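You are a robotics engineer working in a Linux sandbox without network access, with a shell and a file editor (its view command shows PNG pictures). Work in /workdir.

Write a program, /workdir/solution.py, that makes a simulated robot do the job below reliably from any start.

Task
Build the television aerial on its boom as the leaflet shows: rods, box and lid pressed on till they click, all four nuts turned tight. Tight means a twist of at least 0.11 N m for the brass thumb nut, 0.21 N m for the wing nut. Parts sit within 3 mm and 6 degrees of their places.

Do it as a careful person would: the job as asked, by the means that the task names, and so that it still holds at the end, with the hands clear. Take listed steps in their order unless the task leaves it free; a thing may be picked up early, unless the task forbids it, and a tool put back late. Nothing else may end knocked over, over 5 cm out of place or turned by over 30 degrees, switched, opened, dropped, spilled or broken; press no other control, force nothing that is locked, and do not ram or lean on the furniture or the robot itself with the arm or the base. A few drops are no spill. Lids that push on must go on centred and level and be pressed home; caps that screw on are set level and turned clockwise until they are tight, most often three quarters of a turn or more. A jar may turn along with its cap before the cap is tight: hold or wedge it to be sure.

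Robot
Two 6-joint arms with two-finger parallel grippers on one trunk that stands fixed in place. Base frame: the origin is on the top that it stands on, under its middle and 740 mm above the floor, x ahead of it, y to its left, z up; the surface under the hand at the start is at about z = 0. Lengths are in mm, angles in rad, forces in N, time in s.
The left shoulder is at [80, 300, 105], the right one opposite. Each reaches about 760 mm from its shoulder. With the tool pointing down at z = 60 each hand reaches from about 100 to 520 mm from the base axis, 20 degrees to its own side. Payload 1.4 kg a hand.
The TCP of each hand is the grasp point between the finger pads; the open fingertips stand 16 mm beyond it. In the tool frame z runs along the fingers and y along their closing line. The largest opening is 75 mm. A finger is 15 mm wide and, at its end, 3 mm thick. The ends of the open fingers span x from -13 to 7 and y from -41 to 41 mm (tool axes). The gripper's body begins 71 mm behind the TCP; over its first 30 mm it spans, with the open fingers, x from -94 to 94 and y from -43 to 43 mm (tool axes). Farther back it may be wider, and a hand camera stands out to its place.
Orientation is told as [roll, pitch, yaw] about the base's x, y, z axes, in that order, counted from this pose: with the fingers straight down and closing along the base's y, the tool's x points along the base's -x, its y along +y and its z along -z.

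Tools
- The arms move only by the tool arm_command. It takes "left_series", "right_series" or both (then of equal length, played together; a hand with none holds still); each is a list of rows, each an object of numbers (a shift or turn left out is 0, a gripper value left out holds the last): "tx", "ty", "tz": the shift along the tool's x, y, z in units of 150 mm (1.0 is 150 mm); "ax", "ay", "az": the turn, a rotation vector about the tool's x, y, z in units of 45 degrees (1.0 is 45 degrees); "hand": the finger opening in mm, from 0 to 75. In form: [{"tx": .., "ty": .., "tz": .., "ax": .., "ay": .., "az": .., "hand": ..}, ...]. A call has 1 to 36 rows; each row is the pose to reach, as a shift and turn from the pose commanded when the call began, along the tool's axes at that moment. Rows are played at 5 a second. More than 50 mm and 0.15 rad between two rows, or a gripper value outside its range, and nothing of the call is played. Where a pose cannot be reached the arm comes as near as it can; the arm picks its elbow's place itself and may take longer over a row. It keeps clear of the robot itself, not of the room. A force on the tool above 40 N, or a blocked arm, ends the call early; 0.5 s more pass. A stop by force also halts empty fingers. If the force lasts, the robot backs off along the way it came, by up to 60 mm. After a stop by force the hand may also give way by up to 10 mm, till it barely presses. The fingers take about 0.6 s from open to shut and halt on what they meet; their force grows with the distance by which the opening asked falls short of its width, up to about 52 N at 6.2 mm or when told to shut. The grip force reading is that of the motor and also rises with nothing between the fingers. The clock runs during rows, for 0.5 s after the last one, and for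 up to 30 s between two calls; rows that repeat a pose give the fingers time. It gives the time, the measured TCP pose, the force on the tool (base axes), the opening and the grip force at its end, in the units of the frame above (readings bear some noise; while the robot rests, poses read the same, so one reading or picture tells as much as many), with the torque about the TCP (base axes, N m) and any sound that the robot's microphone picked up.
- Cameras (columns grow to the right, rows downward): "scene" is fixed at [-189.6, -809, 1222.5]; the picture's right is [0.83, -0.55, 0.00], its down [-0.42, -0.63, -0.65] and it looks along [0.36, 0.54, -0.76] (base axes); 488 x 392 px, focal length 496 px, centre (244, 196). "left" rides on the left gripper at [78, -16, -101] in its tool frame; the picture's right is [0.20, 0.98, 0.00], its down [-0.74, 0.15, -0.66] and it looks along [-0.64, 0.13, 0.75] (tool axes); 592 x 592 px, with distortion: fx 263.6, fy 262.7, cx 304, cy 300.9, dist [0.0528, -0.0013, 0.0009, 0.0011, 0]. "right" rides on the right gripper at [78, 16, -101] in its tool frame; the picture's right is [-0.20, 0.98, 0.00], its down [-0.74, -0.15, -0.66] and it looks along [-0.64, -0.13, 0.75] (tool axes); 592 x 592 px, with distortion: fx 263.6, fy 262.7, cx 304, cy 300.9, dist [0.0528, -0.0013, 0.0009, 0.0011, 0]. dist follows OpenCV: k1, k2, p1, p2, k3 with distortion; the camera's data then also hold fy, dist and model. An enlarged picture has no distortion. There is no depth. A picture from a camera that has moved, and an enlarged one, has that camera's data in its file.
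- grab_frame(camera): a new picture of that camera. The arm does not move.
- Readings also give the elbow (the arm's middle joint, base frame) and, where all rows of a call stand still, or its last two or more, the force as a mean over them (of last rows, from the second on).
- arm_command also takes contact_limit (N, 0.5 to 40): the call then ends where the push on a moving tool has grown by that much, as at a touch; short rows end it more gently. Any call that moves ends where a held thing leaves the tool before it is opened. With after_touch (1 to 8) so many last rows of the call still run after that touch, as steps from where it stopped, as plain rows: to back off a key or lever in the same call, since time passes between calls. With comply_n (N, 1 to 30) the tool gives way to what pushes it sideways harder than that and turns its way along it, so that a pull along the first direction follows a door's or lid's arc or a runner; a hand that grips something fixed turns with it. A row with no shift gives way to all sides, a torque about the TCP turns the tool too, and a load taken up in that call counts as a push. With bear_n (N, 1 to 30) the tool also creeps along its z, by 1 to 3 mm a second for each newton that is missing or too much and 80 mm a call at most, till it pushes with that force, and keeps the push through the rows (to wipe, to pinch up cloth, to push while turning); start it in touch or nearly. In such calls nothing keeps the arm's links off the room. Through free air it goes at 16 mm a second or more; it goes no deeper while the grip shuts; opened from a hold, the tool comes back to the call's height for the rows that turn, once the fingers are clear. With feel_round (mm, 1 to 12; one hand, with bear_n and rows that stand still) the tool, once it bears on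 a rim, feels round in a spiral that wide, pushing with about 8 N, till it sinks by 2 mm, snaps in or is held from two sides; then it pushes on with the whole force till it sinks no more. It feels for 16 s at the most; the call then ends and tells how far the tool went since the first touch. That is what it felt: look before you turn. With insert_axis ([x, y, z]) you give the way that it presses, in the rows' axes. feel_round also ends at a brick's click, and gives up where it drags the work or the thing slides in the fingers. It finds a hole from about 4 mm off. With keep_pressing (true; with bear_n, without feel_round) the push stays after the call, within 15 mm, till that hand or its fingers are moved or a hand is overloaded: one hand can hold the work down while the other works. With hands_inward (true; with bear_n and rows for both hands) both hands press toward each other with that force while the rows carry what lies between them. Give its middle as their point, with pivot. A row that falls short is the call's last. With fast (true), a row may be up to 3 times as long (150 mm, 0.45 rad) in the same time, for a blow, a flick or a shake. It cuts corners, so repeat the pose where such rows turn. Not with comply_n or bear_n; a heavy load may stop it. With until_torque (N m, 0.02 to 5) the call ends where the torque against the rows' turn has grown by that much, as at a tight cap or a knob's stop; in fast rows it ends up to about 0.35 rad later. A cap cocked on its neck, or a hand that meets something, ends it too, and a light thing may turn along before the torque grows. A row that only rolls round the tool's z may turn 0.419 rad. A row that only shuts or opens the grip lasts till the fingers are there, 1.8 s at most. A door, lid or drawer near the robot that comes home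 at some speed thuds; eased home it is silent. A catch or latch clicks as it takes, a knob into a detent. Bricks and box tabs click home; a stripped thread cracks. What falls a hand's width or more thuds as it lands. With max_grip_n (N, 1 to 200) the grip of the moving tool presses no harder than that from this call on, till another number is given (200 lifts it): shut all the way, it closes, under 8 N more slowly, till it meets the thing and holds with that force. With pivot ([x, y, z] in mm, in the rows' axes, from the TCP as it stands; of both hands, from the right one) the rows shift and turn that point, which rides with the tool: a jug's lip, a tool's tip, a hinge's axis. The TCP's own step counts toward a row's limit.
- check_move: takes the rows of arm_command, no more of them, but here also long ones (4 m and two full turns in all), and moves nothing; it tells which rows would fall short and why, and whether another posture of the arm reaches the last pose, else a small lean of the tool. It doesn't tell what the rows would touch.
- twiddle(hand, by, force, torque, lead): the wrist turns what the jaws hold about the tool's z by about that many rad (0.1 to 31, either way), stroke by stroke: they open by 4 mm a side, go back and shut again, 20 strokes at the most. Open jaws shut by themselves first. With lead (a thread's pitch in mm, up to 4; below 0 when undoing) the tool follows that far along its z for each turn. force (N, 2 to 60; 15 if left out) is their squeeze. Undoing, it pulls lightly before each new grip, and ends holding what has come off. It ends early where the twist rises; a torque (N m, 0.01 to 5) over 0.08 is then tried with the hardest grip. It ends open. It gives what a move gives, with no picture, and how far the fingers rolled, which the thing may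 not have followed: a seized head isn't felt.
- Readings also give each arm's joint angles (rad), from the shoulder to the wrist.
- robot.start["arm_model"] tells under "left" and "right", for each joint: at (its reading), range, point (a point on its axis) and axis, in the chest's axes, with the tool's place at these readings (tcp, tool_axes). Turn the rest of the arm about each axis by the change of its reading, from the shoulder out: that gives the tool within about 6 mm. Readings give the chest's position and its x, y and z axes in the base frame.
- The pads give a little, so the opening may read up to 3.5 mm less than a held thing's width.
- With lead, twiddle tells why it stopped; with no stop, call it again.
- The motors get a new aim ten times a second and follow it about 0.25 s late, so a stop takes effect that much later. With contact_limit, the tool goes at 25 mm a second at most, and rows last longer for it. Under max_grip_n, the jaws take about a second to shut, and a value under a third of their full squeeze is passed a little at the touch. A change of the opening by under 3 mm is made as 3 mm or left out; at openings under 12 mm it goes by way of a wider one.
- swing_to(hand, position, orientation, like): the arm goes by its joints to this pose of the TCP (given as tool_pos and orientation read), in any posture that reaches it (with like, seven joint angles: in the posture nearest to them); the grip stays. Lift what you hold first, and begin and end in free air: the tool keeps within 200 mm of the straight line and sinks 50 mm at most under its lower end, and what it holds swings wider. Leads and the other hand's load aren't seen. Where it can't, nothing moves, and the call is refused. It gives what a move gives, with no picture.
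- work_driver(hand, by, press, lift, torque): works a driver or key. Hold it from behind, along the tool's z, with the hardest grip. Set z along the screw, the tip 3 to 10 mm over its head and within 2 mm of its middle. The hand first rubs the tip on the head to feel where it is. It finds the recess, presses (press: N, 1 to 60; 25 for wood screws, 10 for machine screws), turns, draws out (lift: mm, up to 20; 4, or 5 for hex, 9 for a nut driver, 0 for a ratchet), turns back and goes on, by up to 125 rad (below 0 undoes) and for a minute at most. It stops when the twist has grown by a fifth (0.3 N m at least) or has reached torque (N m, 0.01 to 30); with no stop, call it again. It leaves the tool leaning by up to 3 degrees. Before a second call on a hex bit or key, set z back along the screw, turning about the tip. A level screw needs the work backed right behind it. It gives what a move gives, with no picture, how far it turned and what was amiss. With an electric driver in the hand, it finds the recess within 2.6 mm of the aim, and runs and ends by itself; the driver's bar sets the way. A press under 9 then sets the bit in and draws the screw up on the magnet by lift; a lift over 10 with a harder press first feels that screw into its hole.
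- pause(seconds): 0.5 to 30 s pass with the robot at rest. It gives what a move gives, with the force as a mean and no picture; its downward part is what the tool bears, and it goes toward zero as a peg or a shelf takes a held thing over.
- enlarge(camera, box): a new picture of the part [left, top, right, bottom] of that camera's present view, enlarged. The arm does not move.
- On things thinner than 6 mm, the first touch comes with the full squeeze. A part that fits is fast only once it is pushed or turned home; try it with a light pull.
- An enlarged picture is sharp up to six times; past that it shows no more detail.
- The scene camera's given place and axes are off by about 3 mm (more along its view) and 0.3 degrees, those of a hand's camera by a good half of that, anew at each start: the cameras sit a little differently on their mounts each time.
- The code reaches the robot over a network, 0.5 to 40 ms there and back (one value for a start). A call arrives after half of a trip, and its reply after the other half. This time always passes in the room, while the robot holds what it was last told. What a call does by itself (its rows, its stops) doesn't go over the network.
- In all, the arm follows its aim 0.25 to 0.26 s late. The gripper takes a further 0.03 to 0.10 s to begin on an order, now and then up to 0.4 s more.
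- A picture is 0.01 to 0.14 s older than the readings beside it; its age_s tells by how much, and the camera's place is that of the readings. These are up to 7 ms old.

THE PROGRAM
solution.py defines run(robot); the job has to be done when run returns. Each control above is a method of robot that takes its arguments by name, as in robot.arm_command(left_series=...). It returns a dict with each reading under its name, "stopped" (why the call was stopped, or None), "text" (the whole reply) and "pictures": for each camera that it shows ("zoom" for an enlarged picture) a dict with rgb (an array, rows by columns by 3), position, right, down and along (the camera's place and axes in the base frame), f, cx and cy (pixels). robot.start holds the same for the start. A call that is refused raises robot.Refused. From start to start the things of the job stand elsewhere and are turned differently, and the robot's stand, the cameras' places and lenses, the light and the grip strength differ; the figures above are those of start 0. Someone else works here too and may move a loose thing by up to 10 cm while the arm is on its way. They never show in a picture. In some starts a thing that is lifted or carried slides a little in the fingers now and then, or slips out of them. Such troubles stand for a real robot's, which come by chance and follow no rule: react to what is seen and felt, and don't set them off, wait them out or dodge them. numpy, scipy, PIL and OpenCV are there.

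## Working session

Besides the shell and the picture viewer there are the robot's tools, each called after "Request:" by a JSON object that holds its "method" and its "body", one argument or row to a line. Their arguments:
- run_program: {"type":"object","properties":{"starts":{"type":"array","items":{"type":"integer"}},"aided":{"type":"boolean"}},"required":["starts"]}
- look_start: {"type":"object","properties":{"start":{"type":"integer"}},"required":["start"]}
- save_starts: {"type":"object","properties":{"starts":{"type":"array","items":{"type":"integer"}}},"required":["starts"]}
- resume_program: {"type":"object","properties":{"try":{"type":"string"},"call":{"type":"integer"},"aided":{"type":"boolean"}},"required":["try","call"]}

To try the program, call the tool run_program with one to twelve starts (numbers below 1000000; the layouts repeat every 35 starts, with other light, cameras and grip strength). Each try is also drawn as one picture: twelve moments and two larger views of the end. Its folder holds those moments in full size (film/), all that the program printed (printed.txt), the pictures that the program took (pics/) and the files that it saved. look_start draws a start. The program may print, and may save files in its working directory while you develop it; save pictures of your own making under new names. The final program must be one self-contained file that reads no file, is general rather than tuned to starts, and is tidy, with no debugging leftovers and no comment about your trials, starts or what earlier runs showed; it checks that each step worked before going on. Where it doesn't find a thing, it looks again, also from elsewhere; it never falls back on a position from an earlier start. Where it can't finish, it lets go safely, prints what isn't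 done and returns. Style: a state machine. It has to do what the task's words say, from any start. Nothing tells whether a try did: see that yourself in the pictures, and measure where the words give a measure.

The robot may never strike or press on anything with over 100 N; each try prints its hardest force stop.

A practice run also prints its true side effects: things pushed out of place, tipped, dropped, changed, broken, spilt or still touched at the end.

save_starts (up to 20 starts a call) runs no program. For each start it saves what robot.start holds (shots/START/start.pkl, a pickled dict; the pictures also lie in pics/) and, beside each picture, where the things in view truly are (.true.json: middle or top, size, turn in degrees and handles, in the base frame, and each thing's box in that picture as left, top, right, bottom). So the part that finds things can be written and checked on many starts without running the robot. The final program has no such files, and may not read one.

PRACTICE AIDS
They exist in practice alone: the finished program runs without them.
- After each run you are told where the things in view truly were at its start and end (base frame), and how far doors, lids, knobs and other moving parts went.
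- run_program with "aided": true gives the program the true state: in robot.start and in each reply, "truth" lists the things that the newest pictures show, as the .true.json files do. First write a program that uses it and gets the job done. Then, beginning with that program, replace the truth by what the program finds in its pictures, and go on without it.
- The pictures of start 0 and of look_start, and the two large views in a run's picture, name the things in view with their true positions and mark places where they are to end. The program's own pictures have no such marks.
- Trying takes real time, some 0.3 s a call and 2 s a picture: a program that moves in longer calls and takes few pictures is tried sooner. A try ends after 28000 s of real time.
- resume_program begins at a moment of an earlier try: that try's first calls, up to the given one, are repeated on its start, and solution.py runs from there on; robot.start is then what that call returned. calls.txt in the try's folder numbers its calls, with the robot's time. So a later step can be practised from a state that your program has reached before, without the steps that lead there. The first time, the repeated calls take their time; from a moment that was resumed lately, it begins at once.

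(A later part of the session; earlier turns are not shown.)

```bash
cd /workdir && cat src/g_parts.py
```

```text
# ---------------------------------------------------------------------------
# The kinds of parts, and telling them in a picture
# ---------------------------------------------------------------------------

DENSITY = {"metal": 2.7, "steel": 7.8, "brass": 8.5}
HALF_TURN = turn(Z, math.pi)


class Kind:
    """core: height of the middle of its bulk; spread: how far from there it is still thick;
    spins: in how many equal steps it can be turned about its z and be the same;
    rock: from how great a tilt it falls back to standing upright, with room to spare;
    perches: sides on which it may be found lying, but which it is not to be set down on."""

    def __init__(self, name, shape, count, colour, core, spread, spins=2, rock=7, perches=()):
        self.name, self.shape, self.count, self.colour, self.rock = name, shape, count, colour, rock * DEG
        self.core, self.spread = core * Z, spread
        self.twins = [turn(Z, 2 * math.pi * k / spins) for k in range(spins)]
        self.skin, self.fine_skin = shape.skin(4), shape.skin(1.5)
        masses = [piece.volume * DENSITY.get(piece.tone, 1.2) for piece in shape.pieces]
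        self.balance = np.average([piece.points.mean(0) for piece in shape.pieces], 0, masses)
        self.steady_rests = self.find_rests()
        self.rests = self.steady_rests + [self.rest_on(unit(down)) for down in perches]

    def rest_on(self, down):
        """The pose in which this side of the part lies on a table, with its core over the origin."""
        T = pose(R=rot(X * math.pi if down[2] > 0.9999 else unit(cross(down, -Z)) * angle_between(down, -Z)))
        return shift(*-carry(T, self.core)[:2], -self.underside(T)) @ T

    def find_rests(self):
        """The poses in which the part stays lying."""
        points, rests, downs = self.shape.points, [], []
        planes = np.unique(ConvexHull(points).equations.round(3), axis=0)
        for *down, offset in planes[np.argsort(planes[:, 2])]:
            down = unit(down)
            T = self.rest_on(down)
            P, balance = carry(T, points), carry(T, self.balance)
            foot = P[P[:, 2] < 0.15, :2] - balance[:2]
            steady = cv2.pointPolygonTest(cv2.convexHull(foot.astype(np.float32)), (0, 0), True)
            if steady > 0.1 * balance[2] and all(angle_between(down, d) > 0.2 for d in downs):
                downs += [twin[:3, :3] @ down for twin in self.twins]
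                rests.append(T)
        return rests

    def underside(self, T):
        """The height of the part's lowest point."""
        return carry(T, self.shape.points)[:, 2].min()

    def dropped(self, T, view, floor):
        """The pose of rest on the floor that looks most like T in the view."""
        rest = self.settled(T, floor)
        core = carry(rest, self.core)
        return pose(view.ground(view.project(carry(T, self.core)), core[2]) - core) @ rest

    def settled(self, T, floor=0.0):
        """The pose of rest on the floor that is nearest to T."""
        twin, rest = max(itertools.product(self.twins, self.rests), key=lambda pair: (T @ pair[0])[2, :3] @ pair[1][2, :3])
        M = (T @ twin)[:3, :3] @ rest[:3, :3].T
        yaw = math.atan2(M[1, 0] - M[0, 1], M[0, 0] + M[1, 1])
        return shift(*carry(T, self.core)[:2], floor) @ turn(Z, yaw) @ rest @ inv(twin)


ROD = Kind("rod", rod_shape(63.5, "black"), 8, "grey", 5, 14)
REFLECTOR = Kind("reflector", rod_shape(114.5, "red"), 1, "red", 5, 14)
BLOCK = Kind("clamp block", block_shape(), 1, "grey", 11, 30)
STRAP = Kind("strap", strap_shape(), 1, "grey", 6, 32)
WING_NUT = Kind("wing nut", wing_nut_shape(), 2, "grey", 9, 15, rock=25, perches=[(0.27, -1, 0), (-0.27, -1, 0)])
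THUMB_NUT = Kind("thumb nut", thumb_nut_shape(), 2, "yellow", 8.5, 9, spins=20)
BASE = Kind("box base", base_shape(), 1, "yellow", 5, 25)
DIPOLE = Kind("dipole", dipole_shape(), 1, "grey", 14, 14, spins=1, perches=[-Z])
BOARD = Kind("board", board_shape(), 1, "green", 3, 22)
LID = Kind("lid", lid_shape(), 1, "yellow", 17.5, 25)
UNKNOWN = Kind("unknown thing", Shape(tube((0, 0, 0), (0, 0, 30), 15, "black")), 0, "any", 8, 0, spins=20)
KINDS = (BLOCK, STRAP, WING_NUT, BASE, DIPOLE, BOARD, THUMB_NUT, LID, REFLECTOR, ROD)


@dataclass(eq=False)
class Part:
    kind: Kind
    pose: np.ndarray
    score: float = 0.0
    detail: float = 0.0     # pixels to a millimetre, when it was last seen
    held: bool = False
    mounted: bool = False

    @property
    def core(self):
        return carry(self.pose, self.kind.core)


@dataclass
class Spot:
    """A patch of a picture that is not bare table, round its thickest point."""
    middle: np.ndarray
    pixels: np.ndarray
    thickness: float        # mm
    colour: str
    place: np.ndarray


def disc(radius):
    return cv2.getStructuringElement(cv2.MORPH_ELLIPSE, (2 * max(1, round(radius)) + 1,) * 2)


def find_spots(view, ignored, wooden):
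    """The patches that differ from the table and are thicker than a rod's tube, the thickest first.

    Where the wooden step shows, only a patch's colour counts."""
    samples = view.colour[::8, ::8][ignored[::8, ::8] == 0]
    if len(samples) < 100:
        return []
    off = view.colour - np.median(samples, axis=0)
    grid = (np.stack(np.meshgrid(np.arange(16), np.arange(16)), -1) + 0.5) * view.size / 16
    depths = carry(inv(view.pose), view.ground(grid, 9))[..., 2].astype(np.float32)
    pixel = cv2.resize(depths, view.size.tolist()) / view.f[0]
    odd = (view.sharpness > 0.04) | (np.abs(off[..., 2]) > 0.14) | (np.abs(off[..., 1]) > 0.16)
    odd &= (wooden == 0) | (np.abs(off[..., 1] - 0.1) > 0.17) | (off[..., 2] > 0.2)
    odd = cv2.morphologyEx(odd.astype(np.uint8), cv2.MORPH_CLOSE, disc(2))
    gaps = cv2.connectedComponents(1 - odd, connectivity=4)[1]
    odd = (odd | (np.bincount(gaps.ravel(), pixel.ravel() ** 2) < 200)[gaps]) & (ignored == 0)
    thickness = 2 * (cv2.distanceTransform(odd, cv2.DIST_L2, 5) - 2) * pixel
    labels, spots = cv2.connectedComponents(odd)[1], []
    while thickness.max() > 8:
        row, column = np.unravel_index(np.argmax(thickness), thickness.shape)
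        v, u = np.nonzero(labels == labels[row, column])
        away, thick = np.hypot(u - column, v - row) * pixel[row, column], thickness[row, column]
        _, red, yellow = off[v, u][away < thick / 2 + 6].T
        shares = {"red": 2 * np.mean(red > 0.4), "green": np.mean(red < -0.35), "yellow": np.mean(yellow > 0.2), "grey": 0.15}
        spots.append(Spot(np.array([column, row]), np.c_[u, v][away < 26], thick, max(shares, key=shares.get),
                          view.ground((column, row), 9)))
        thickness[v[away < 14 + thick / 2], u[away < 14 + thick / 2]] = 0
    return spots


def fit_lying(kind, T, view, blockers, floor, reach=2.5, count=150, askew=0.0):
    """Fit a part that lies about as T tells.  Let it lean if it touches a blocker, or if it scores under askew."""
    rest, doubt = kind.settled(T, floor), view.height_doubt
    start = shift(0, 0, np.clip((carry(T, kind.core) - carry(rest, kind.core))[2], -2 * doubt, 2 * doubt)) @ rest
    flat = fit(kind.shape, start, [view], trust((8, 8, doubt), (0.7, 0.7, 10)), blockers, np.geomspace(reach, 0.3, 6), rest, count)
    if flat.score > 0.75 or flat.score >= askew and all(shape.distance(carry(inv(place) @ T, kind.skin)).min() > 4
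                                                        for shape, place in blockers):
        return flat
    expected = T if kind.underside(T) > floor + 10 or apart(T, rest)[1] > 0.2 else rest
    leaning = fit(kind.shape, T, [view], trust((8, 8, 3 + doubt), 10), blockers, np.geomspace(1.5 * reach, 0.3, 10), expected, count)
    return flat if kind.underside(leaning.pose) < -3 * doubt or leaning.score < flat.score + 0.1 else leaning


def explains(kind, found, view, spot):
    """How well a fitted part accounts for a spot: by its own edges, by covering the spot, and by the spot's edges."""
    u, v = spot.pixels.T
    shown = cv2.dilate(view.cover(solids_of(kind.shape, found.pose)), disc(4))
    drawn = np.zeros(view.size[::-1], np.uint8)
    uv = np.rint(view.project(carry(found.pose, outline(kind.shape, found.pose, view, count=500).points))).astype(int)
    drawn[uv[:, 1], uv[:, 0]] = 1
    edges = np.average(cv2.dilate(drawn, disc(3))[v, u], weights=(view.sharpness[v, u] > 0.045) + 1e-6)
    return found.score * (0.4 + 0.4 * shown[v, u].mean() + 0.2 * edges) * min(1.0, found.seen / 60) * shown[tuple(spot.middle[::-1])]


def recognise(view, spot, kinds, blockers, floor):
    """The part that is likeliest to be what shows at a spot, or None.  kinds gives each kind's odds."""
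    def fitted(kind, T, askew=0.0):
        found = fit_lying(kind, T, view, blockers, floor, askew=askew)
        likely = kinds[kind] * (0.9 if found.pose[2, 2] < -0.5 else 1.0)
        return Part(kind, found.pose, likely * explains(kind, found, view, spot))

    guesses = []
    for kind in kinds:
        for number, rest in enumerate(kind.rests):
            at = shift(*view.ground(spot.middle, floor + carry(rest, kind.core)[2])[:2], floor)
            fine = np.linspace(-15, 15, 3 + int(kind.shape.radius / 7))[:-1] * DEG
            for yaw in np.arange(0, 360 / (min(len(kind.twins), 12) if rest[2, 2] ** 2 > 0.99 else 1), 30) * DEG:
                line = outline(kind.shape, at @ turn(Z, yaw) @ rest, view, count=70)
                if len(line.points) > 20:
                    swept = [sweep(line, at @ turn(Z, yaw + a) @ rest, view, kind.spread, 1.2) for a in fine]
                    guesses.append((*max(swept, key=lambda item: item[0]), kind, number))
    parts, tried = [], []
    for _, shifted, kind, number in sorted(guesses, key=lambda guess: -guess[0]):
        if tried.count((kind, number)) < 2 and sum(k is kind for k, _ in tried) < 3:
            tried.append((kind, number))
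            parts.append(fitted(kind, kind.dropped(swung(view, *shifted), view, floor)))
    parts.sort(key=lambda part: -part.score)
    if parts and 0.3 < parts[0].score < 0.62:
        parts += [part for part in [fitted(part.kind, part.pose, 0.75) for part in parts[:3]] if part.score > 0.65]
    return max(parts, key=lambda part: part.score, default=None)


@dataclass(eq=False)
class Seat:
    """Where a part belongs, and how it is fixed there: "rests", "clicks" or "screws"."""
    kind: Kind
    place: tuple            # from the middle of the boom's top
    fixing: str
    entry: float            # how far above its seat the part first meets what guides it
    stop: float = 0.0       # how far above its seat the part comes to rest before it is fixed
    key: tuple = (0, 0, 0)  # the point of the part that has to be aligned
    part: Part = None       # once it may no longer be lifted off
    fixed: bool = False     # a click has been heard, or a tight nut's twist has been felt
    done: bool = False

    def pose(self, boom):
        return boom @ shift(0, 0, BOOM_TOP) @ shift(*self.place)


def seats():
    """In the order of the leaflet."""
    clamp = np.mean(STUDS)
    return [Seat(BLOCK, (0, clamp, 0), "rests", 44),
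            Seat(STRAP, (0, clamp, 22), "rests", 22),
            *[Seat(WING_NUT, (0, y, 26), "screws", 18, 6) for y in STUDS],
            Seat(BASE, (0, BOX_HOLE, 0), "clicks", 11, 1),
            Seat(DIPOLE, (0, BOX_HOLE + 35.4, 0.4), "rests", 18, key=(0, -35.4, 8.6)),
            Seat(BOARD, (0, BOX_HOLE, 13.8), "rests", 13.2),
            *[Seat(THUMB_NUT, (x, BOX_HOLE, 15.9), "screws", 11.1, 5.3) for x in TERMINALS],
            Seat(LID, (0, BOX_HOLE, 3), "clicks", 6, 1),
            Seat(REFLECTOR, (0, REFLECTOR_HOLE, 0), "clicks", 11, 1),
            *[Seat(ROD, (0, y, 0), "clicks", 11, 1) for y in ROD_HOLES]]
```

```bash
cd /workdir && cat src/i_grasp.py
```

```text
# ---------------------------------------------------------------------------
# Grasps, and chains of them that bring a part from where it lies to its seat
# ---------------------------------------------------------------------------

SLACK = 7.0                                  # between each open finger and the part
HOVER = 55.0                                 # how far behind a grasp the hand stops to look


@dataclass(eq=False)
class Grasp:
    pose: np.ndarray        # the tool, in the part's frame
    width: float
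    cost: float             # 0 for a sure grasp
    mounts: bool = False    # whether the part can be put in its seat with it


def closing_axes(axis, angle):
    """Tool axes that close along this axis, pointing down (or along y) and then turned about it."""
    way = rot(axis * angle * DEG) @ (Y if axis[2] else -Z)
    return np.array([cross(axis, way), axis, way]).T


def pinches(axis, width, spot, beyond, angles, cost=0.0, mounts=False):
    """Grasps whose fingertips reach so far beyond a spot, from these directions (degrees)."""
    return [Grasp(pose(spot, closing_axes(axis, angle)) @ shift(0, 0, beyond - TIP), width,
                  cost + mounts * abs(angle) / 60, mounts) for angle in angles]


def scoops(rest, axis, width, spot, tilts, cost=0.0):
    """Grasps of a spot that lies so low that the fingertips have to go right down to the table."""
    grasps, tips = [], fingers(width).points
    for sign, tilt in itertools.product((1, -1), tilts):
        R = closing_axes(unit(sign * (rest[:3, :3] @ axis) * (1, 1, 0)), tilt)
        heights = tips @ R[2]
        foot = np.average(tips @ R.T, 0, np.exp(heights.min() - heights))
        grasps.append(Grasp(inv(rest) @ pose((*(carry(rest, spot) - foot)[:2], 0.3 - heights.min()), R), width, cost))
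    return grasps


def span(kind, G, margin=0.5):
    """How far to either side of the tool the part reaches, where the fingers pass."""
    x, y, z = carry(inv(G), kind.fine_skin).T
    between = y[(z < TIP + margin) & (x < 5.7 + margin) & (x > 0.9 * (z - TIP) - 5.1 - margin)]
    return np.abs(between).max(initial=0)


def rod_grasps(half):
    around = np.arange(0, 360, 15)
    grasps = pinches(Y, 16, (0, 0, 8), 3, (-30, -20, -10, 0, 10, 20, 30), mounts=True)
    grasps += pinches(Y, 16, (0, 0, 8), 4, (-45, 45), 0.3)
    grasps += pinches(X, 24, (0, 0, 5), -5, [s * a for s in (1, -1) for a in (38, 43, 48, 53, 128, 135, 142)], 0.2)
    for s in (1, -1):
        grasps += pinches(X * s, 24, (0, 0, 15.5), 3, around[4:9], 0.4) + pinches(X * s, 24, (0, 0, -5.5), 3, around[16:21], 0.4)
        for axis, x in itertools.product((Y, Z), (26, half - 16)):
            grasps += pinches(axis, 6, (s * x, 0, 5), 4, [a for a in around if abs(math.cos(a * DEG)) > 0.65], 0.5 + x / 100)
    return grasps


def grasp_table():
    upright, tilted, around = (-30, -20, -10, 0, 10, 20, 30), (-48, -40, 40, 48), np.arange(0, 360, 15)
    table = {
        ROD: rod_grasps(64), REFLECTOR: rod_grasps(115),
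        BLOCK: pinches(X, 18, (0, 0, 7), 4, upright, mounts=True) + pinches(X, 18, (0, 0, 7), 3, (150, 180, 210), 0.3)
        + [g for y in (26, -26) for axis, width in ((X, 20), (Z, 22))
           for g in pinches(axis, width, (0, y, 11), 5, (*around, -50, 50), 0.5)]
        + [g for y in (26, -26) for g in pinches(X, 20, (0, y, 16), 4, (-52, -48, 48, 52), 0.8)]
        + pinches(Y, 72, (0, 0, 11), 4, around, 2),
        STRAP: pinches(X, 18, (0, 0, 14), 6, upright, mounts=True) + pinches(X, 18, (0, 0, 14), 5, tilted, 0.2)
        + pinches(X, 18, (0, 0, 12), 2, (150, 180, 210), 0.3) + pinches(Y, 72, (0, 0, 2), 4, around, 2),
        WING_NUT: pinches(X, 30, (0, 0, 17.5), 3.5, (0,), mounts=True) + pinches(X, 30, (0, 0, 17.5), 4, around, 0.3)
        + [g for rest in WING_NUT.rests[1:] for g in scoops(rest, X, 30, (0, 0, 17.5), (-47, -44, -30, -15, 0, 15, 30, 36, 38), 0.3)],
        BASE: pinches(Y, 35.6, (0, 0, 7), 2.6, (-8, 0, 8), mounts=True) + pinches(Y, 43, (0, 0, 1.5), 5, around, 0.5)
        + pinches(X, 47.8, (0, 0, 17), 3, around, 1) + pinches(X, 23.6, (0, 0, -7), 3, around, 1),
        DIPOLE: [g for s in (1, -1) for g in pinches(Y * s, 13.8, (0, 0, 22), 5, upright, mounts=True)
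                 + pinches(Y * s, 13.8, (0, 0, 22), 5, tilted, 0.3) + pinches(X * s, 23.6, (0, 0, 23), 5, around, 0.5)
                 + pinches(X * s, 23.6, (0, 0, 4), 3, around, 0.8)],
        BOARD: pinches(Y, 14.4, (0, 0, 7), 2.5, (-20, -10, 0, 10, 20), mounts=True)
        + pinches(Y, 14.4, (0, 0, 8), 2, (-48, -40, -30, 30, 40, 48), 0.4) + pinches(X, 12, (0, 0, 8), 2, upright + tilted, 0.4)
        + pinches(X, 58, (0, 0, 1), 4, around, 1) + pinches(Y, 22, (0, 0, 1), 4, around, 1),
        THUMB_NUT: pinches(X, 14, (0, 0, 17), 6.5, (0,), mounts=True) + pinches(X, 14, (0, 0, 9), 3, (*around, -40, 40), 0.3),
        LID: pinches(Y, 43, (0, 0, 30), 2.5, (0,), mounts=True) + pinches(Y, 43, (0, 0, 20), 5, around, 0.3)
        + pinches(Z, 35, (0, 0, 17.5), -8, around, 0.5)}
    return {kind: [g for g in grasps if 0 < span(kind, g.pose) < g.width / 2 + 0.6] for kind, grasps in table.items()}


GRASPS = grasp_table()


def opening_for(width):
    return min(75, round(width + 2 * SLACK))


def awkwardness(margin):
    """The cost of a posture with this margin to the joints' ends."""
    return np.where(margin > 0.004, np.clip(1 - margin / 0.15, 0, 1) ** 2, np.inf)


def access_cost(around, T, opening, rise=30.0, back=HOVER):
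    """How awkward it is to bring the open hand to these poses, along itself or from above, with the camera's view free."""
    poses = np.array([T, T @ shift(0, 0, -15), T @ shift(0, 0, -back), shift(0, 0, rise) @ T])
    q, margin = around.arm.solve(poses)
    cost = awkwardness(margin.min(0))
    able = np.isfinite(cost)
    tips = around.tight.clearance(hand_points(opening)[0], poses[:, able]).min(0)
    bulk = around.bulk_clearance(q[:, able], poses[:, able], opening).min(0)
    blind = around.tight.clearance(np.linspace((70, 0, -102), (8, 0, -4), 14), T[able]) < 0
    cost[able] += np.where((tips > 0) & (bulk > 3), np.clip(1 - bulk / 14, 0, 1) ** 2 + blind, np.inf)
    return cost


def setting_down(kind, rest, G, width, lenient=False):
    """The pose in which a part that is held so can be let go to settle at a rest, and its tilt from there.

    The part is tilted about the closing line if the hand would meet the table otherwise; leniently, also raised a little."""
    tips, body = hand_points(opening_for(width))
    rock = (kind.rock if rest is kind.rests[0] else 0.001) + 3.1 * DEG * lenient
    for drop, tilt in itertools.product((0, 1.5, 3.5) if lenient else (0,), sorted(np.arange(-30, 31, 3) * DEG, key=abs)):
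        if abs(tilt) <= rock:
            P = turn((rest @ G)[:3, 1], tilt) @ rest
            P[2, 3] += drop - kind.underside(P)
            if carry(P @ G, tips)[:, 2].min() > 0 and carry(P @ G, body)[:, 2].min() > 5:
                return P, abs(tilt) + 0.1 * drop
    return None, 0.0


@functools.lru_cache(None)
def hands_at_rests(kind):
    """For each rest: the grasps that clear the table, as their numbers, tool poses and the tilts that they need."""
    table = []
    for rest in kind.steady_rests:
        rows = []
        for (i, grasp), twin in itertools.product(enumerate(GRASPS[kind]), kind.twins[::1 + len(kind.twins) // 8]):
            P, tilt = setting_down(kind, rest, twin @ grasp.pose, grasp.width)
            if P is not None:
                rows.append((i, P @ twin @ grasp.pose, tilt))
        table.append([np.array(column) for column in zip(*rows)])
    return table


@dataclass
class Hold:
    """One way to put a hand round a part."""
    arm: Arm
    grasp: Grasp            # None for shut fingers that drag the part
    tool: np.ndarray
    opening: int
    cost: float

    def follow(self, part, P):
        """The part has been found at a new pose: move the hold with it, but not into the table."""
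        part.pose, self.tool = P, P @ inv(part.pose) @ self.tool
        floor = np.clip(part.kind.underside(P), -3 * self.arm.height_doubt, 3)
        self.tool[2, 3] += max(0.0, floor + 0.3 - carry(self.tool, hand_points(self.opening)[0])[:, 2].min())


class Planner:
    """Finds the cheapest chain of grasps from where a part lies to its seat, setting it down between them.

    A table of costs has a column for each arm and grasp.  The costs at the places for setting down
    are first guessed from the arms' reach, and worked out in full where a chain makes use of them."""
    REGRASP = 1.2
    SKEWS = [(yaw, side) for yaw in (0, 15, -15, 30, -30, 42, -42) for side in (0, 10, -10)]

    def __init__(self, cell, part, seat):
        self.cell, self.part, self.kind, self.seat = cell, part, part.kind, seat
        self.grasps = GRASPS[part.kind]
        self.around = [cell.obstacles(arm, part) for arm in cell.arms]
        self.own = np.tile([grasp.cost for grasp in self.grasps], 2)
        self.last = self.row(self.holds(seat.pose(cell.boom), [grasp.mounts for grasp in self.grasps], self.SKEWS[:1], seat.entry + 8, 20))
        self.places, self.checked = [], set()
        self.put = self.take = np.zeros((0, len(self.own)))

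    def row(self, holds):
        return np.array([holds[column].cost if column in holds else np.inf for column in range(len(self.own))])

    def best_holds(self, numbers, tools, widths, costs, *room):
        """Of these tool poses, the best for each arm and grasp."""
        holds, openings = {}, np.array([opening_for(width) for width in widths])
        costs = costs + self.cell.mistrust(tools)
        for (k, around), opening in itertools.product(enumerate(self.around), np.unique(openings).tolist()):
            chosen = np.flatnonzero(openings == opening)
            for j, cost in zip(chosen, access_cost(around, tools[chosen], opening, *room) + costs[chosen]):
                column = k * len(self.grasps) + numbers[j]
                if cost < (holds[column].cost if column in holds else np.inf):
                    holds[column] = Hold(around.arm, self.grasps[numbers[j]], tools[j], opening, cost)
        return holds

    def holds(self, P, allowed, skews, *room):
        """The holds of the part at a pose.  A hand that comes askew squares the part as it shuts."""
        options = []
        for i, twin in itertools.product(np.flatnonzero(allowed), self.kind.twins):
            grasp = self.grasps[i]
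            T = P @ twin @ grasp.pose
            pinch, level_way = carry(T, (0, 0, TIP - 4)), unit(cross(T[:3, 1], Z))
            for yaw, side in skews if T[2, 2] < -0.5 else ():
                tool = pose(pinch, rot(Z * yaw * DEG) @ rot(level_way * side * DEG)) @ pose(-pinch) @ T
                options.append((i, tool, abs(yaw) / 25 + abs(side) / 12))
        if not options:
            return {}
        numbers, tools, costs = (np.array(column) for column in zip(*options))
        able = np.max([around.arm.solve(tools)[1] for around in self.around], axis=0) > 0
        able &= (tools[:, 2, :3] @ hand_points(20)[1].T).min(1) + tools[:, 2, 3] > 0
        widths = np.array([max(self.grasps[i].width, 2 * span(self.kind, inv(P) @ T) if cost and ok else 0)
                           for i, T, cost, ok in zip(numbers, tools, costs, able)])
        able &= (widths < 58) | (costs == 0)
        widths = np.where(costs > 0, 4 * np.ceil(widths / 4), widths)
        return self.best_holds(numbers[able], tools[able], widths[able], costs[able], *room)

    def free_spots(self):
        """Roomy spots of the table, within easy reach."""
        heights = self.around[0].tight
        room = cv2.distanceTransform((heights.cells[::5, ::5] == 0).astype(np.uint8), cv2.DIST_L2, 3) * 5
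        xy = np.stack(np.mgrid[:room.shape[0], :room.shape[1]], -1) * 5 + heights.CORNER
        reach = np.min([np.abs(np.linalg.norm(xy - arm.base[:2], axis=2) - 290) for arm in self.cell.arms], axis=0)
        (near, _), (right, left) = WORK_AREA
        x, y = np.moveaxis(xy - self.cell.boom[:2, 3], -1, 0)
        room = np.minimum(room, np.maximum(np.abs(x) - np.where(np.abs(y - 130) < 80, 130, 80), np.abs(y) - 300))
        merit = np.minimum(room, 80) * (reach < 125) * (x > near + 50) * (y > right + 50) * (y < left - 50) - reach / 8
        spots = []
        while len(spots) < 12 and merit.max() > 20:
            spots.append(xy.reshape(-1, 2)[np.argmax(merit)])
            merit[np.linalg.norm(xy - spots[-1], axis=2) < 75] = 0
        return spots

    def add_places(self):
        """Add poses for setting the part down, with hopeful costs."""
        frames = [shift(*spot, 0) @ turn(Z, yaw * DEG) for spot in self.free_spots() for yaw in range(0, 360, 30)]
        for number, (rest, columns) in enumerate(zip(self.kind.rests, hands_at_rests(self.kind))):
            fits = [F for F in frames if self.around[0].loose.clearance(self.kind.skin, F @ rest) > -0.5]
            if not (columns and fits):
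                continue
            numbers, tools, tilts = columns
            T = np.array(fits)[:, None] @ tools
            put, take = np.full((2, len(fits), len(self.own)), np.inf)
            for k, around in enumerate(self.around):
                costs = awkwardness(around.arm.solve(T @ shift(0, 0, -HOVER / 2))[1])
                for j, column in enumerate(k * len(self.grasps) + numbers):
                    put[:, column] = np.minimum(put[:, column], costs[:, j] + 2 * tilts[j])
                    take[:, column] = np.minimum(take[:, column], costs[:, j] + (np.inf if tilts[j] else 0))
            ends = np.array([self.part.core, self.seat.pose(self.cell.boom)[:3, 3]])
            self.places += [(F, number, np.linalg.norm(ends - F[:3, 3], axis=1).sum() / 1500) for F in fits]
            self.put, self.take = np.r_[self.put, put], np.r_[self.take, take]

    def check(self, index):
        """Work out the costs at one place in full."""
        frame, number, _ = self.places[index]
        numbers, tools, tilts = hands_at_rests(self.kind)[number]
        widths = np.array([self.grasps[i].width for i in numbers])
        self.put[index] = self.row(self.best_holds(numbers, frame @ tools, widths, 2 * tilts))
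        self.take[index] = np.where(np.isfinite(self.take[index]), self.put[index], np.inf)
        self.checked.add(index)

    def values(self):
        """The cost of the rest of the chain: from each hold, and from each place."""
        held, fixed = self.last, self.REGRASP + np.array([place[2] for place in self.places])
        for _ in range(4):
            lying = fixed + (self.take + self.own + held).min(1)
            held = np.minimum(self.last, (self.put + lying[:, None]).min(0, initial=np.inf))
        return held, lying

    def chain(self, first):
        """The cheapest chain that begins with these costs: its cost, its first column, and its places."""
        while True:
            held, lying = self.values()
            column = start = np.argmin(first + held)
            cost, places = first[start] + held[start], []
            while np.isfinite(cost) and held[column] < self.last[column] and len(places) < 5:
                places.append(np.argmin(self.put[:, column] + lying))
                column = np.argmin(self.take[places[-1]] + self.own + held)
            if self.checked.issuperset(places):
                return cost, start, places
            for index in set(places) - self.checked:
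                self.check(index)

    def first_hold(self):
        """The cost of the chain, and the hold to begin it with, or None if there is no chain."""
        best = (math.inf, None)
        for skews, enough in ((self.SKEWS[:1], self.REGRASP), (self.SKEWS[:1], 4.4), (self.SKEWS, math.inf)):
            if enough > self.REGRASP and not self.places:
                self.add_places()
            holds = self.holds(self.part.pose, np.ones(len(self.grasps)), skews)
            cost, column, _ = self.chain(self.row(holds) + self.own)
            if cost < best[0]:
                best = cost, holds[column]
            if best[0] < enough:
                break
        return best

    def destination(self, arm, G, width, opening):
        """Where best to set down the part, which is held so: the part's pose there, or None."""
        if not self.places:
            self.add_places()
        around = self.around[self.cell.arms.index(arm)]
        frames, numbers = np.array([place[0] for place in self.places]), np.array([place[1] for place in self.places])
        costs, poses = np.full(len(frames), np.inf), frames.copy()
        for (number, rest), twin in itertools.product(enumerate(self.kind.steady_rests), self.kind.twins):
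            P, tilt = setting_down(self.kind, rest, twin @ G, width, True)
            if P is not None:
                chosen = np.flatnonzero(numbers == number)
                tools = frames[chosen] @ P @ twin @ G
                cost = access_cost(around, tools, opening) + 2 * tilt + self.cell.mistrust(tools)
                better = chosen[cost < costs[chosen]]
                poses[better], costs[chosen] = frames[better] @ P @ twin, np.minimum(costs[chosen], cost)
        while True:
            total = costs + self.values()[1]
            best = np.argmin(total)
            if best in self.checked or total[best] == np.inf:
                return poses[best] if total[best] < np.inf else None
            self.check(best)


def find_pull(cell, part):
    """A place for the shut fingers behind a part, and the way along which they can drag it to a handier spot."""
    kind, best = part.kind, (math.inf, None, None)
    balance, skin = carry(part.pose, kind.balance) * (1, 1, 0), carry(part.pose, kind.skin)
    surroundings = balance + np.vstack([circle((0, 0, 0), Z, kind.spread + r) for r in (12, 25, 45)])
    heights, body = cell.obstacles(cell.arms[0], part).tight, Heights(solids_of(kind.shape, part.pose), 1)
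    tips = hand_points(0)[0][hand_points(0)[0][:, 2] > -25]

    def badness(way):
        far = min(norm(balance + way - arm.base) for arm in cell.arms)
        return max(far - 450, 200 - far, 0) / 60 + 4 * np.mean(heights.above(surroundings + way) < 0)

    def way_cost(way):
        """A long part follows the fingers best when it lies across the way."""
        return badness(way) + np.ptp(skin @ way) / np.ptp(skin @ cross(Z, way))

    def hooks(arm, ahead, swings, sides):
        """Tool poses just behind the part, from which the fingers catch it; and what each costs."""
        heading, backs = math.atan2(*(balance - arm.base)[1::-1]), np.arange(-20, 70, 2.0)[:, None] * ahead
        for swing, side, lean, roll, height in itertools.product(swings, sides, (0, 0.3, 0.6, 0.7, 0.8, 0.9, 1.0, 1.05),
                                                                 np.linspace(-1.5, 1.5, 7), (3, 0.55 * skin[:, 2].max())):
            R = tool_axes(heading + swing, lean, roll)
            T = pose(balance + side * kind.spread * cross(Z, ahead) - R @ (0, 0, TIP), R)
            T[2, 3] += height - carry(T, tips)[:, 2].min()
            touching = np.flatnonzero(body.above(carry(T, tips) - backs[:, None]).min(1) < -2)
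            if len(touching):
                yield pose(-backs[touching[-1]] - 6 * ahead) @ T, lean / 2 + abs(swing) + abs(side) + height / 20

    ways = [length * rot(Z * angle * DEG) @ X for angle in range(0, 360, 15) for length in (35, 60, 90)]
    ways = [way for way in ways if badness(way) < badness(0) - 0.2
            and heights.above(skin * (1, 1, 0) + np.linspace(15 * unit(way), way, 8)[:, None]).min() >= 0]
    arms = [arm for arm in cell.arms if norm(balance - arm.base) < 760]
    for swings, sides in (((0,), (0,)), ((0.25, -0.25), (0,)), (np.linspace(-0.75, 0.75, 7), (0, 0.8, -0.8))):
        for way, arm in itertools.product(sorted(ways, key=way_cost)[:10], arms):
            options = list(hooks(arm, unit(way), swings, sides)) if way_cost(way) + 0.5 < best[0] else []
            if options:
                tools, costs = (np.array(column) for column in zip(*options))
                costs += way_cost(way) + np.max([access_cost(cell.obstacles(arm, part), pose(way * k / 4) @ tools, 0)
                                                 for k in range(5)], axis=0)
                if costs.min() < best[0]:
                    best = costs.min(), Hold(arm, None, tools[np.argmin(costs)], 0, costs.min()), way
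        if best[1]:
            break
    return best[1:]
```

```bash
cd /workdir && cat src/j_hands.py; cat dev/dbg.py
```

```text
# ---------------------------------------------------------------------------
# Taking parts up, setting them down and dragging them
# ---------------------------------------------------------------------------

GRIP = 30.0                                  # N


class Load:
    """A part in a hand.  G is the tool's pose in the part's frame."""

    def __init__(self, cell, part, hold):
        self.cell, self.part, self.kind, self.arm, self.grasp = cell, part, part.kind, hold.arm, hold.grasp
        self.opening, self.G = hold.opening, inv(part.pose) @ hold.arm.pose
        self.origin, self.width = hold.arm.pose, hold.arm.opening + 1

    @property
    def points(self):
        return carry(inv(self.G), self.kind.skin)

    @property
    def gone(self):
        return self.arm.opening < min(2.0, self.width - 2)

    def hand(self):
        return gripper(round(self.arm.opening + 1)), self.arm.pose

    def moved(self, stopped):
        self.part.pose = self.arm.pose @ inv(self.G)
        if stopped or self.gone:
            raise Trouble(f"a move with the {self.kind.name} was stopped: {stopped or 'it is gone'}")

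    def move(self, T, **options):
        self.moved(self.arm.glide(T, **options))

    def lift(self, least=0.0):
        """Raise the part straight up, until it is above whatever is under it."""
        rise = max(least, 10 - self.cell.obstacles(self.arm).tight.clearance(self.points, self.arm.pose))
        if rise > 0:
            self.move(shift(0, 0, rise) @ self.arm.pose, step_mm=12)

    def carry_to(self, T):
        q, margin = self.arm.solve(T)
        if margin < 0:
            raise NoWay("a pose is out of reach")
        self.cell.travel(self.arm, q, self.points)
        self.moved(None)

    def squared(self):
        """G, with the gripped faces flat on the pads and midway between them."""
        own = min((inv(twin @ self.grasp.pose) @ self.G for twin in self.kind.twins), key=lambda M: norm(rotvec(M[:3, :3])))
        pinch = (0, 0, TIP - 4)
        M = pose(pinch) @ turn(unit(cross(Y, own[1, :3])), angle_between(Y, own[1, :3])) @ pose(np.negative(pinch))
        return self.G @ M @ shift(0, -(own @ M)[1, 3], 0)

    def examine(self, view, starts, slide_mm, turn_deg):
        """Find how the part sits in the hand.  Returns whether it shows there."""
        axes = self.arm.pose[:3, :3]
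        doubt = np.linalg.inv(trust((slide_mm, 0.6, slide_mm), (2, turn_deg, 2), axes))
        fits = []
        for G in starts:
            expected = self.arm.pose @ inv(G)
            about = lever(expected[:3, 3] - carry(self.arm.pose, (0, 0, TIP - 4)))
            fits.append(seek(self.kind.shape, expected, view, about @ doubt @ about.T, [self.hand()], 300))
        found = max(fits, key=lambda f: f.score)
        if found.score > 0.5:
            self.part.pose, self.G = found.pose, inv(found.pose) @ self.arm.pose
        return found.score > 0.5

    def check(self, *guesses):
        """Look how the part sits in the hand: it may have slid or swung there."""
        if self.examine(self.arm.look(self.close_up(), 1.3), [*guesses, self.G], 2.0, 5.0):
            return
        pinch = shift(0, 0, TIP - 4)
        swings = [self.squared() @ pinch @ turn(Y, angle * DEG) @ inv(pinch) for angle in (0, 15, -15, 32, -32, 55, -55)]
        if not self.examine(self.arm.look(self.close_up(), 1.7), swings, 4.0, 8.0):
            raise Trouble(f"the {self.kind.name} does not show in the hand")

    def close_up(self):
        """Points round what the camera needs to see of the part."""
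        points = self.points[np.linalg.norm(self.points - (0, 0, TIP), axis=1) < 55]
        return carry(self.arm.pose, points)


class Hands(Cell):
    def approach(self, part, hold):
        """Bring the hand near a part and look.  Returns whether the part still lies as it did."""
        arm, before = hold.arm, part.pose
        self.travel(arm, arm.solve(hold.tool @ shift(0, 0, -HOVER))[0], hand=hold.opening)
        view = arm.look()
        found = refind(part, view, self.blockers(arm), self.floor(part.core))
        if found.score > 0.55:
            hold.follow(part, found.pose)
        else:
            self.forget(part)
        self.notice(arm, view, without=part)
        moved, reachable = gap(before, part.pose), arm.solve(hold.tool)[1] > -0.01
        if part not in self.parts or not reachable:
            self.failed_holds.append(hold.tool)
        return part in self.parts and reachable and norm(moved[:2]) < 8 and norm(moved[3:]) < 0.2

    def close_on(self, part, hold):
        """Go the last way to a part and shut the fingers on it.  Returns the load."""
        arm = hold.arm
        stopped = arm.glide(hold.tool @ shift(0, 0, -14), step_mm=20)
        near = carry(part.pose, part.kind.skin)
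        view = arm.look(near[np.linalg.norm(near - hold.tool[:3, 3], axis=1) < 60], 1.35)
        about = lever(part.pose[:3, 3] - hold.tool[:3, 3])
        found = seek(part.kind.shape, part.pose, view, about @ np.linalg.inv(trust(2, (0.6, 0.6, 2))) @ about.T, self.blockers(arm))
        if found.score > 0.6:
            hold.follow(part, found.pose)
        elif found.score < 0.3 and found.seen > 60:
            raise Trouble(f"the {part.kind.name} is no longer under the hand")
        stopped = stopped or arm.glide(hold.tool, step_mm=5)
        arm.settle(hold.tool)
        if stopped or apart(arm.pose, hold.tool)[0] > 4.5:
            raise Trouble(f"the fingers met something at the {part.kind.name}")
        arm.grip(0, max_grip_n=GRIP)
        load = Load(self, part, hold)
        if not hold.grasp.width - 4 < load.width < 2 * span(part.kind, load.G, 3) + 3:
            raise Trouble(f"the fingers did not shut on the {part.kind.name}")
        part.held = True
        return load

    def bring_over(self, load, P):
        """Carry the load to above a place.  Returns whether the place is still free, and the part sits as it did."""
        arm, before = load.arm, load.G
        try:
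            load.carry_to(shift(0, 0, 30) @ P @ load.G)
        except Trouble:
            self.failed_holds.append(P @ load.G)
            raise
        load.check()
        self.notice(arm, arm.look())
        distance, angle = apart(before, load.G)
        return distance < 3 and angle < 0.1 and self.obstacles(arm).tight.clearance(load.kind.skin, P) > -0.5

    def set_down(self, load, P):
        arm, T = load.arm, P @ load.G
        near = shift(0, 0, 5) @ T
        way = np.r_[line_between(arm.pose, near, 15), line_between(near, shift(0, 0, -1) @ T, 3)]
        load.moved(arm.follow(arm.solve(way)[0]))
        self.let_go(load, -HOVER * T[:3, 2])
        load.part.pose = load.kind.settled(P)

    def put_back(self, load):
        """Lower the load where it was taken up until it touches, however it sits in the hand."""
        arm = load.arm
        if apart(arm.pose, load.origin)[0] > 45:
            load.carry_to(shift(0, 0, 35) @ load.origin)
        arm.glide(shift(0, 0, 1.5) @ load.origin, step_mm=4, contact_limit=14)
        load.part.pose = arm.pose @ inv(load.G)
        self.let_go(load, -HOVER * arm.pose[:3, 2])

    def let_go(self, load, way):
        load.arm.grip(max(load.opening, min(load.arm.opening + 8, 75)))
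        load.part.held = False
        load.arm.withdraw(way)

    def back_off(self, arm):
        """Open the fingers a little and draw the hand out, along itself or upward."""
        if arm.hand == 0:
            arm.grip(min(arm.opening + 14, 75))
        for way in (-35 * arm.pose[:3, 2], 35 * Z, 20 * Z):
            if self.obstacles(arm).far_clearance(arm.q, arm.pose, arm.opening) < 20:
                arm.withdraw(way)

    def drag(self, part, hold, way):
        end = pose(way) @ hold.tool
        for T in (shift(0, 0, 30) @ hold.tool, hold.tool, end, pose(35 * Z - 8 * unit(way)) @ end):
            if hold.arm.glide(T, step_mm=6):
                raise Trouble(f"the fingers met something as they dragged the {part.kind.name}")
        part.pose = pose(way) @ part.pose

    def find_boom_at(self, seat, view, boom, doubt, hidden_by, guide=None):
        """The boom's pose as it shows round a seat, or None.  It is told by all that is on it, or by one kind of part."""
        shape, others = self.assembly(seat.part)
        place = np.eye(4)
        if guide:
            others = [part for part in self.parts if part.mounted and part.kind is not guide]
            shape, place = guide.shape, next(inv(self.boom) @ part.pose for part in self.parts if part.mounted and part.kind is guide)
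            hidden_by = hidden_by + [(BOOM, boom)]
        hidden_by = hidden_by + [(part.kind.shape, boom @ inv(self.boom) @ part.pose) for part in others]
        about = lever((boom @ place - seat.pose(boom))[:3, 3])
        found = seek(shape, boom @ place, view, about @ np.linalg.inv(doubt) @ about.T, hidden_by)
        return found.pose @ inv(place) if found.score > 0.45 else None

    def find_at_seat(self, arm, seat, T):
        """Look for a part on its seat or on the way to it, where it was last known to have the pose T.

        Returns its pose in the seat's frame, or None."""
        kind, place = seat.kind, seat.pose(self.boom)
        view = arm.look(carry(place, slab((-55, 55), (-60, 60), 10)), 1.0)
        blockers = self.blockers(arm, seat.part)
        boom = self.find_boom_at(seat, view, self.boom, trust(2.5, 0.6), [blockers[0], (kind.shape, place)])
        place = place if boom is None else seat.pose(boom)
        yaw = math.atan2(*(inv(place) @ T)[1::-1, 0])
        yaws = (yaw + np.array([0, 30, -30, 60, -60, 90]) * DEG if kind is WING_NUT else [0.0])
        for heights, doubt in (((0,), trust(1.2, (2, 2, 6))), ((seat.stop + 3, seat.entry, seat.entry / 2), trust(3, 6))):
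            fits = [seek(kind.shape, place @ shift(0, 0, height) @ turn(Z, a), view, np.linalg.inv(doubt), blockers, 250)
                    for height in heights for a in yaws]
            found = max(fits, key=lambda f: f.score)
            if found.score > 0.55:
                return inv(place) @ found.pose
        return None


def refind(part, view, blockers, floor):
    """Fit a part that has been seen before, and may lie a little off from there."""
    slid = slide(part.kind.shape, [part.pose], view, 6 + 1.5 * view.height_doubt, blockers)
    starts = [part.pose] + slid + [part.kind.dropped(T, view, floor) for T in slid]
    return max((fit_lying(part.kind, T, view, blockers, floor, 3.0, 300, 0.62) for T in starts), key=lambda found: found.score)


# ---- dev harness
import pickle,time,os,sys,traceback
_f=None;_t0=time.time();NCALL=[0];CLOCK=[0];PICN=[0];TRUTH={}
_print=print
def print(*a):
    global _f
    _f=_f or open('dbg.txt','w');_f.write('[%d %.0fs r%.0f c%.0f] '%(NCALL[0],CLOCK[0],time.time()-_t0,time.process_time())+' '.join(map(str,a))+'\n');_f.flush()
np.set_printoptions(precision=2,suppress=True,linewidth=200)
class Spy:
    def __init__(s,robot): s.r=robot;s.start=robot.start;s.Refused=robot.Refused
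    def __getattr__(s,n):
        f=getattr(s.r,n)
        def g(**k):
            NCALL[0]+=1
            r=f(**k);CLOCK[0]=r.get('clock',CLOCK[0])
            TRUTH['now']=r.get('truth') or TRUTH.get('now')
            extra={a:b for a,b in r.items() if a not in s.start and a not in('truth','pictures','text','stopped','taken') and not any(w in a for w in('mean','allow a turn','times; it'))}
            if r.get('stopped') or extra: print('   !',n,r.get('stopped'),extra)
            return r
        return g
def mm(d): return np.r_[d[:3],d[3:]/DEG].round(2)
def snap(name,view,items,blockers=()):
    im=view.rgb.copy()
    for j,(shape,T) in enumerate(items):
        line=outline(shape,T,view,blockers,260)
        if len(line.points)<2: continue
        uv,n,sc=trace(line,T,view);w=np.hypot(.25*sc,.7);off,cl=edge_offsets(view,uv,n,w)
        for u,g in zip(uv,cl*(np.abs(off)<1.2*w)): cv2.circle(im,(int(u[0]*16),int(u[1]*16)),20,((0,255,0),(0,255,255))[j%2] if g>.5 else (255,0,0),-1,cv2.LINE_AA,4)
    PICN[0]+=1;cv2.imwrite('d%04d_%03d_%s.jpg'%(NCALL[0],PICN[0],name.replace(' ','_')),im[...,::-1])
ARMF='mount friction droop slack motors q pose opening force aim aim_known hand errors'.split()
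def save(cell,name,**extra):
    d=dict(n=NCALL[0],arms=[{k:getattr(a,k) for k in ARMF} for a in cell.arms],boom=cell.boom,leaflet=cell.leaflet,active=cell.arms.index(cell.active) if cell.active else None,
      parts=[dict(vars(p),kind=p.kind.name) for p in cell.parts],extra=extra,looks=cell.looks,failed=cell.failed_holds)
    pickle.dump(d,open('ck%04d_%s.pkl'%(NCALL[0],name.replace(' ','_')),'wb'))
    if not os.path.exists('start.pkl'): pickle.dump({k:v for k,v in cell.robot.start.items()},open('start.pkl','wb'))
def restore(robot,path,make):
    d=pickle.load(open(path,'rb'));now=robot.start;robot.start=pickle.load(open(os.path.dirname(path)+'/start.pkl','rb'));NCALL[0]=d['n']
    cell=make(robot)
    for a,s in zip(cell.arms,d['arms']): a.__dict__.update(s)
    cell.looks=d.get('looks',[]);cell.failed_holds=d.get('failed',[]);cell.surveyed=True;cell.boom,cell.leaflet=d['boom'],d['leaflet'];cell.active=None if d['active'] is None else cell.arms[d['active']]
    K={k.name:k for k in KINDS+(UNKNOWN,)};cell.parts=[Part(**dict(p,kind=K[p['kind']])) for p in d['parts']]
    return cell,d['extra']
def listing(cell):
    for p in sorted(cell.parts,key=lambda p:p.kind.name): print('    ',p.kind.name,p.core.round(1),'tilt %.0f score %.2f'%(math.degrees(math.acos(np.clip(p.pose[2,2],-1,1))),p.score),'M'*p.mounted)
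def _wrap(cls,name,after):
    f=getattr(cls,name)
    def g(self,*a,**k):
        r=f(self,*a,**k);after(self,r,*a,**k);return r
    setattr(cls,name,g)
_seek=seek;LAST=[]
def seek(*a,**k):
    r=_seek(*a,**k);LAST.append((a[0],r,a[2],a[4] if len(a)>4 else ()));del LAST[:-4];return r
HELD=[0,0]
def _ex(self,ok,view,starts,*a):
    own=min((inv(t@self.grasp.pose)@self.G for t in self.kind.twins),key=lambda M:norm(rotvec(M[:3,:3])))
    HELD[:]=[round(LAST[-1][1].score,2),mm(gap(np.eye(4),own)).round(1)]
    if len(starts)>1 or not ok: print('  held',self.kind.name,ok,[round(l[1].score,2) for l in LAST[-len(starts):]],'G',HELD[1],'gap',self.arm.opening)
    if len(starts)>1 or not ok: snap('held_'+self.kind.name,view,[(self.kind.shape,self.part.pose)],[self.hand()])
_wrap(Load,'examine',_ex)
def _fg(self,ok,view,*a):
    print('  look',*HELD,'guide',round(LAST[-1][1].score,2),mm(gap(self.seat.pose(self.cell.boom),self.seat.pose(self.boom)))[:3].round(1),'off',mm(self.offset()).round(1),tr(self.cell,self.load.part))
    l=LAST[-1];snap('guide_'+self.load.kind.name,view,[(l[0],l[1].pose),(self.load.kind.shape,self.load.part.pose)],[self.load.hand()])
_wrap(Fitter,'find_boom',_fg)
_refind=refind
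def refind(part,view,blockers,floor):
    r=_refind(part,view,blockers,floor);print('  refind',part.kind.name,round(r.score,2),'moved',mm(gap(part.pose,r.pose)),'vs rest',mm(gap(part.kind.settled(r.pose,floor),r.pose))[2:5]);snap('hover_'+part.kind.name,view,[(part.kind.shape,r.pose)],blockers);return r
def state(arm,*a):
    print(*a,'p',arm.pose[:3,3].round(1),'F',arm.force,'aim-m',((arm.aim-arm.motors)*1e3).round(),'gap',arm.opening)
def true(cell,part):
    c=part.core-[cell.boom[0,3]-330,0,0];ts=[t for t in TRUTH.get('now') or [] if t['name'].split()[-1]==part.kind.name.split()[-1] or part.kind.name in t['name']]
    return {k:v for k,v in min(ts,key=lambda t:norm(np.subtract(t['centre'],c))).items() if k not in('name','box','size')} if ts else None
def tr(cell,part):
    t=true(cell,part);return '' if not t else 'T%s %d %d'%([int(x) for x in t['centre']],t['yaw'],t['tilt'])
_hf=Hold.follow
def _hold_follow(self,part,P):
    print('  hold.follow',mm(gap(part.pose,P)),'floor',carry(P,part.kind.shape.points)[:,2].min().round(1),'score',round(LAST[-1][1].score,2) if LAST else '');_hf(self,part,P)
Hold.follow=_hold_follow
_st=Arm.settle
def _settle(self,T,*a):
    b=mm(gap(T,self.pose));n=NCALL[0];_st(self,T,*a);print('  settled',b[:3],'->',mm(gap(T,self.pose)),'calls',NCALL[0]-n,'F',self.force)
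Arm.settle=_settle
def quiet():
    global snap
    snap=lambda *a,**k:0
def _wind(self,r,turns,**k): print('  wind %.2f'%turns[-1],r,'z %.1f'%self.nut[2,3],'roll %.2f'%self.arm.roll(self.arm.q),'M',self.twist(),'F',self.arm.force)
_wrap(Winder,'wind',_wind)
def _regrip(self,r,*a): print('  regrip',a,round(LAST[-1][1].score,2),mm(gap(self.grasp.pose,self.G)),'z %.1f'%self.nut[2,3],'gap',self.arm.opening,true(self.cell,self.seat.part))
_wrap(Winder,'regrip',_regrip)
_tw=Winder.tighten
def _tighten(self):
    T=[];f=self.twist;self.twist=lambda:(T.append(f()),T[-1])[1]
    r=_tw(self);del self.twist;print('  tighten %.2f'%r,T);return r
Winder.tighten=_tighten
def _press(self,r,T): state(self,'  pressed',r,self.heard)
_wrap(Arm,'press',_press)

def _missed(self,r,across,axes=(1,1)): print('  MISS',np.round(across,1),axes)
_wrap(Search,'missed',_missed)
def _fas(self,r,arm,seat,T):
    print('  at_seat',None if r is None else mm(gap(np.eye(4),r)).round(1),[round(l[1].score,2) for l in LAST]);l=LAST[-1];snap('seat_'+seat.kind.name,l[2],[(seat.kind.shape,l[1].pose)],l[3])
_wrap(Hands,'find_at_seat',_fas)
def _fh(self,r): print('  chain',self.kind.name,self.part.core.round(),'tilt %d'%math.degrees(math.acos(np.clip(self.part.pose[2,2],-1,1))),'cost %.2f'%r[0],*((r[1].arm.side,'w',r[1].grasp.width,'z',r[1].tool[:3,2].round(2),'M'*r[1].grasp.mounts) if r[1] else ()))
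_wrap(Planner,'first_hold',_fh)
def _de(self,P,*a): print('  dest',None if P is None else (P[:3,3].round().tolist(),round(math.degrees(math.acos(np.clip(P[2,2],-1,1))))))
_wrap(Planner,'destination',_de)
_no=Cell.notice
def _notice(self,arm,view,without=None):
    before=list(self.parts);_no(self,arm,view,without)
    new=[p for p in self.parts if p not in before];gone=[p for p in before if p not in self.parts]
    if new or gone:
        if self.surveyed: print('  notice',*['+%s%s %.2f'%(p.kind.name,p.core.round().astype(int),p.score) for p in new],*['-%s%s'%(p.kind.name,p.core.round().astype(int)) for p in gone])
        snap('notice',view,[(p.kind.shape,p.pose) for p in new+gone])
Cell.notice=_notice
def _state(name):
    f=getattr(Job,name)
    def g(self):
        c=self.cell
        if name in('choose','fit','search','look_round','recover'):
            l=self.load;ix=lambda p:c.parts.index(p) if p in c.parts else None
            save(c,name+'_'+(self.part.kind.name if self.part else ''),state=name,seats=[(ix(s.part),s.fixed,s.done) for s in self.seats],seat=self.seats.index(self.seat) if self.seat else None,
                 part=ix(self.part),lost=self.part and (self.part.kind.name,self.part.pose),at_seat=self.at_seat,load=l and dict(G=l.G,grasp=GRASPS[l.kind].index(l.grasp),opening=l.opening,width=l.width,origin=l.origin))
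        print('>',name,self.part.kind.name if self.part else '')
        r=f(self)
        if name=='survey': listing(c)
        if name=='set_up': print('boom',c.boom[:3,3],'leaflet',c.leaflet[:3,3])
        if name=='calibrate': print('boom',c.boom[:3,3])
        if name in('tick_off','put_down'): print('  true',tr(c,self.part))
        return r
    g.__name__=name;setattr(Job,name,g)
if 'Job' in globals():
    for _n in 'set_up calibrate survey search look_round choose approach drag pick put_down put_back fit press release screw check_seat tick_off recover recover_load finish report'.split(): _state(_n)
def resume(robot):
    cell,e=restore(robot,CK,Hands);job=Job(robot);job.cell=cell;S=job.seats;K={k.name:k for k in KINDS+(UNKNOWN,)}
    if 'seats' not in e:
        for s in S[:sum(p.mounted for p in cell.parts)]: s.done=True
        return job,job.choose
    for s,(i,f,d) in zip(S,e['seats']): s.part,s.fixed,s.done=None if i is None else cell.parts[i],f,d
    job.seat=None if e['seat'] is None else S[e['seat']];job.at_seat=e['at_seat']
    job.part=cell.parts[e['part']] if e['part'] is not None else e['lost'] and Part(K[e['lost'][0]],e['lost'][1])
    if e['load']:
        l=e['load'];job.hold=Hold(cell.active,GRASPS[job.part.kind][l['grasp']],l['origin'],l['opening'],0);job.load=Load(cell,job.part,job.hold)
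        job.load.G,job.load.width,job.load.origin=l['G'],l['width'],l['origin'];job.planner=Planner(cell,job.part,job.seat);job.fitter=Fitter(cell,job.load,job.seat);job.fitter.can_reach()
    return job,getattr(job,e['state'])
```

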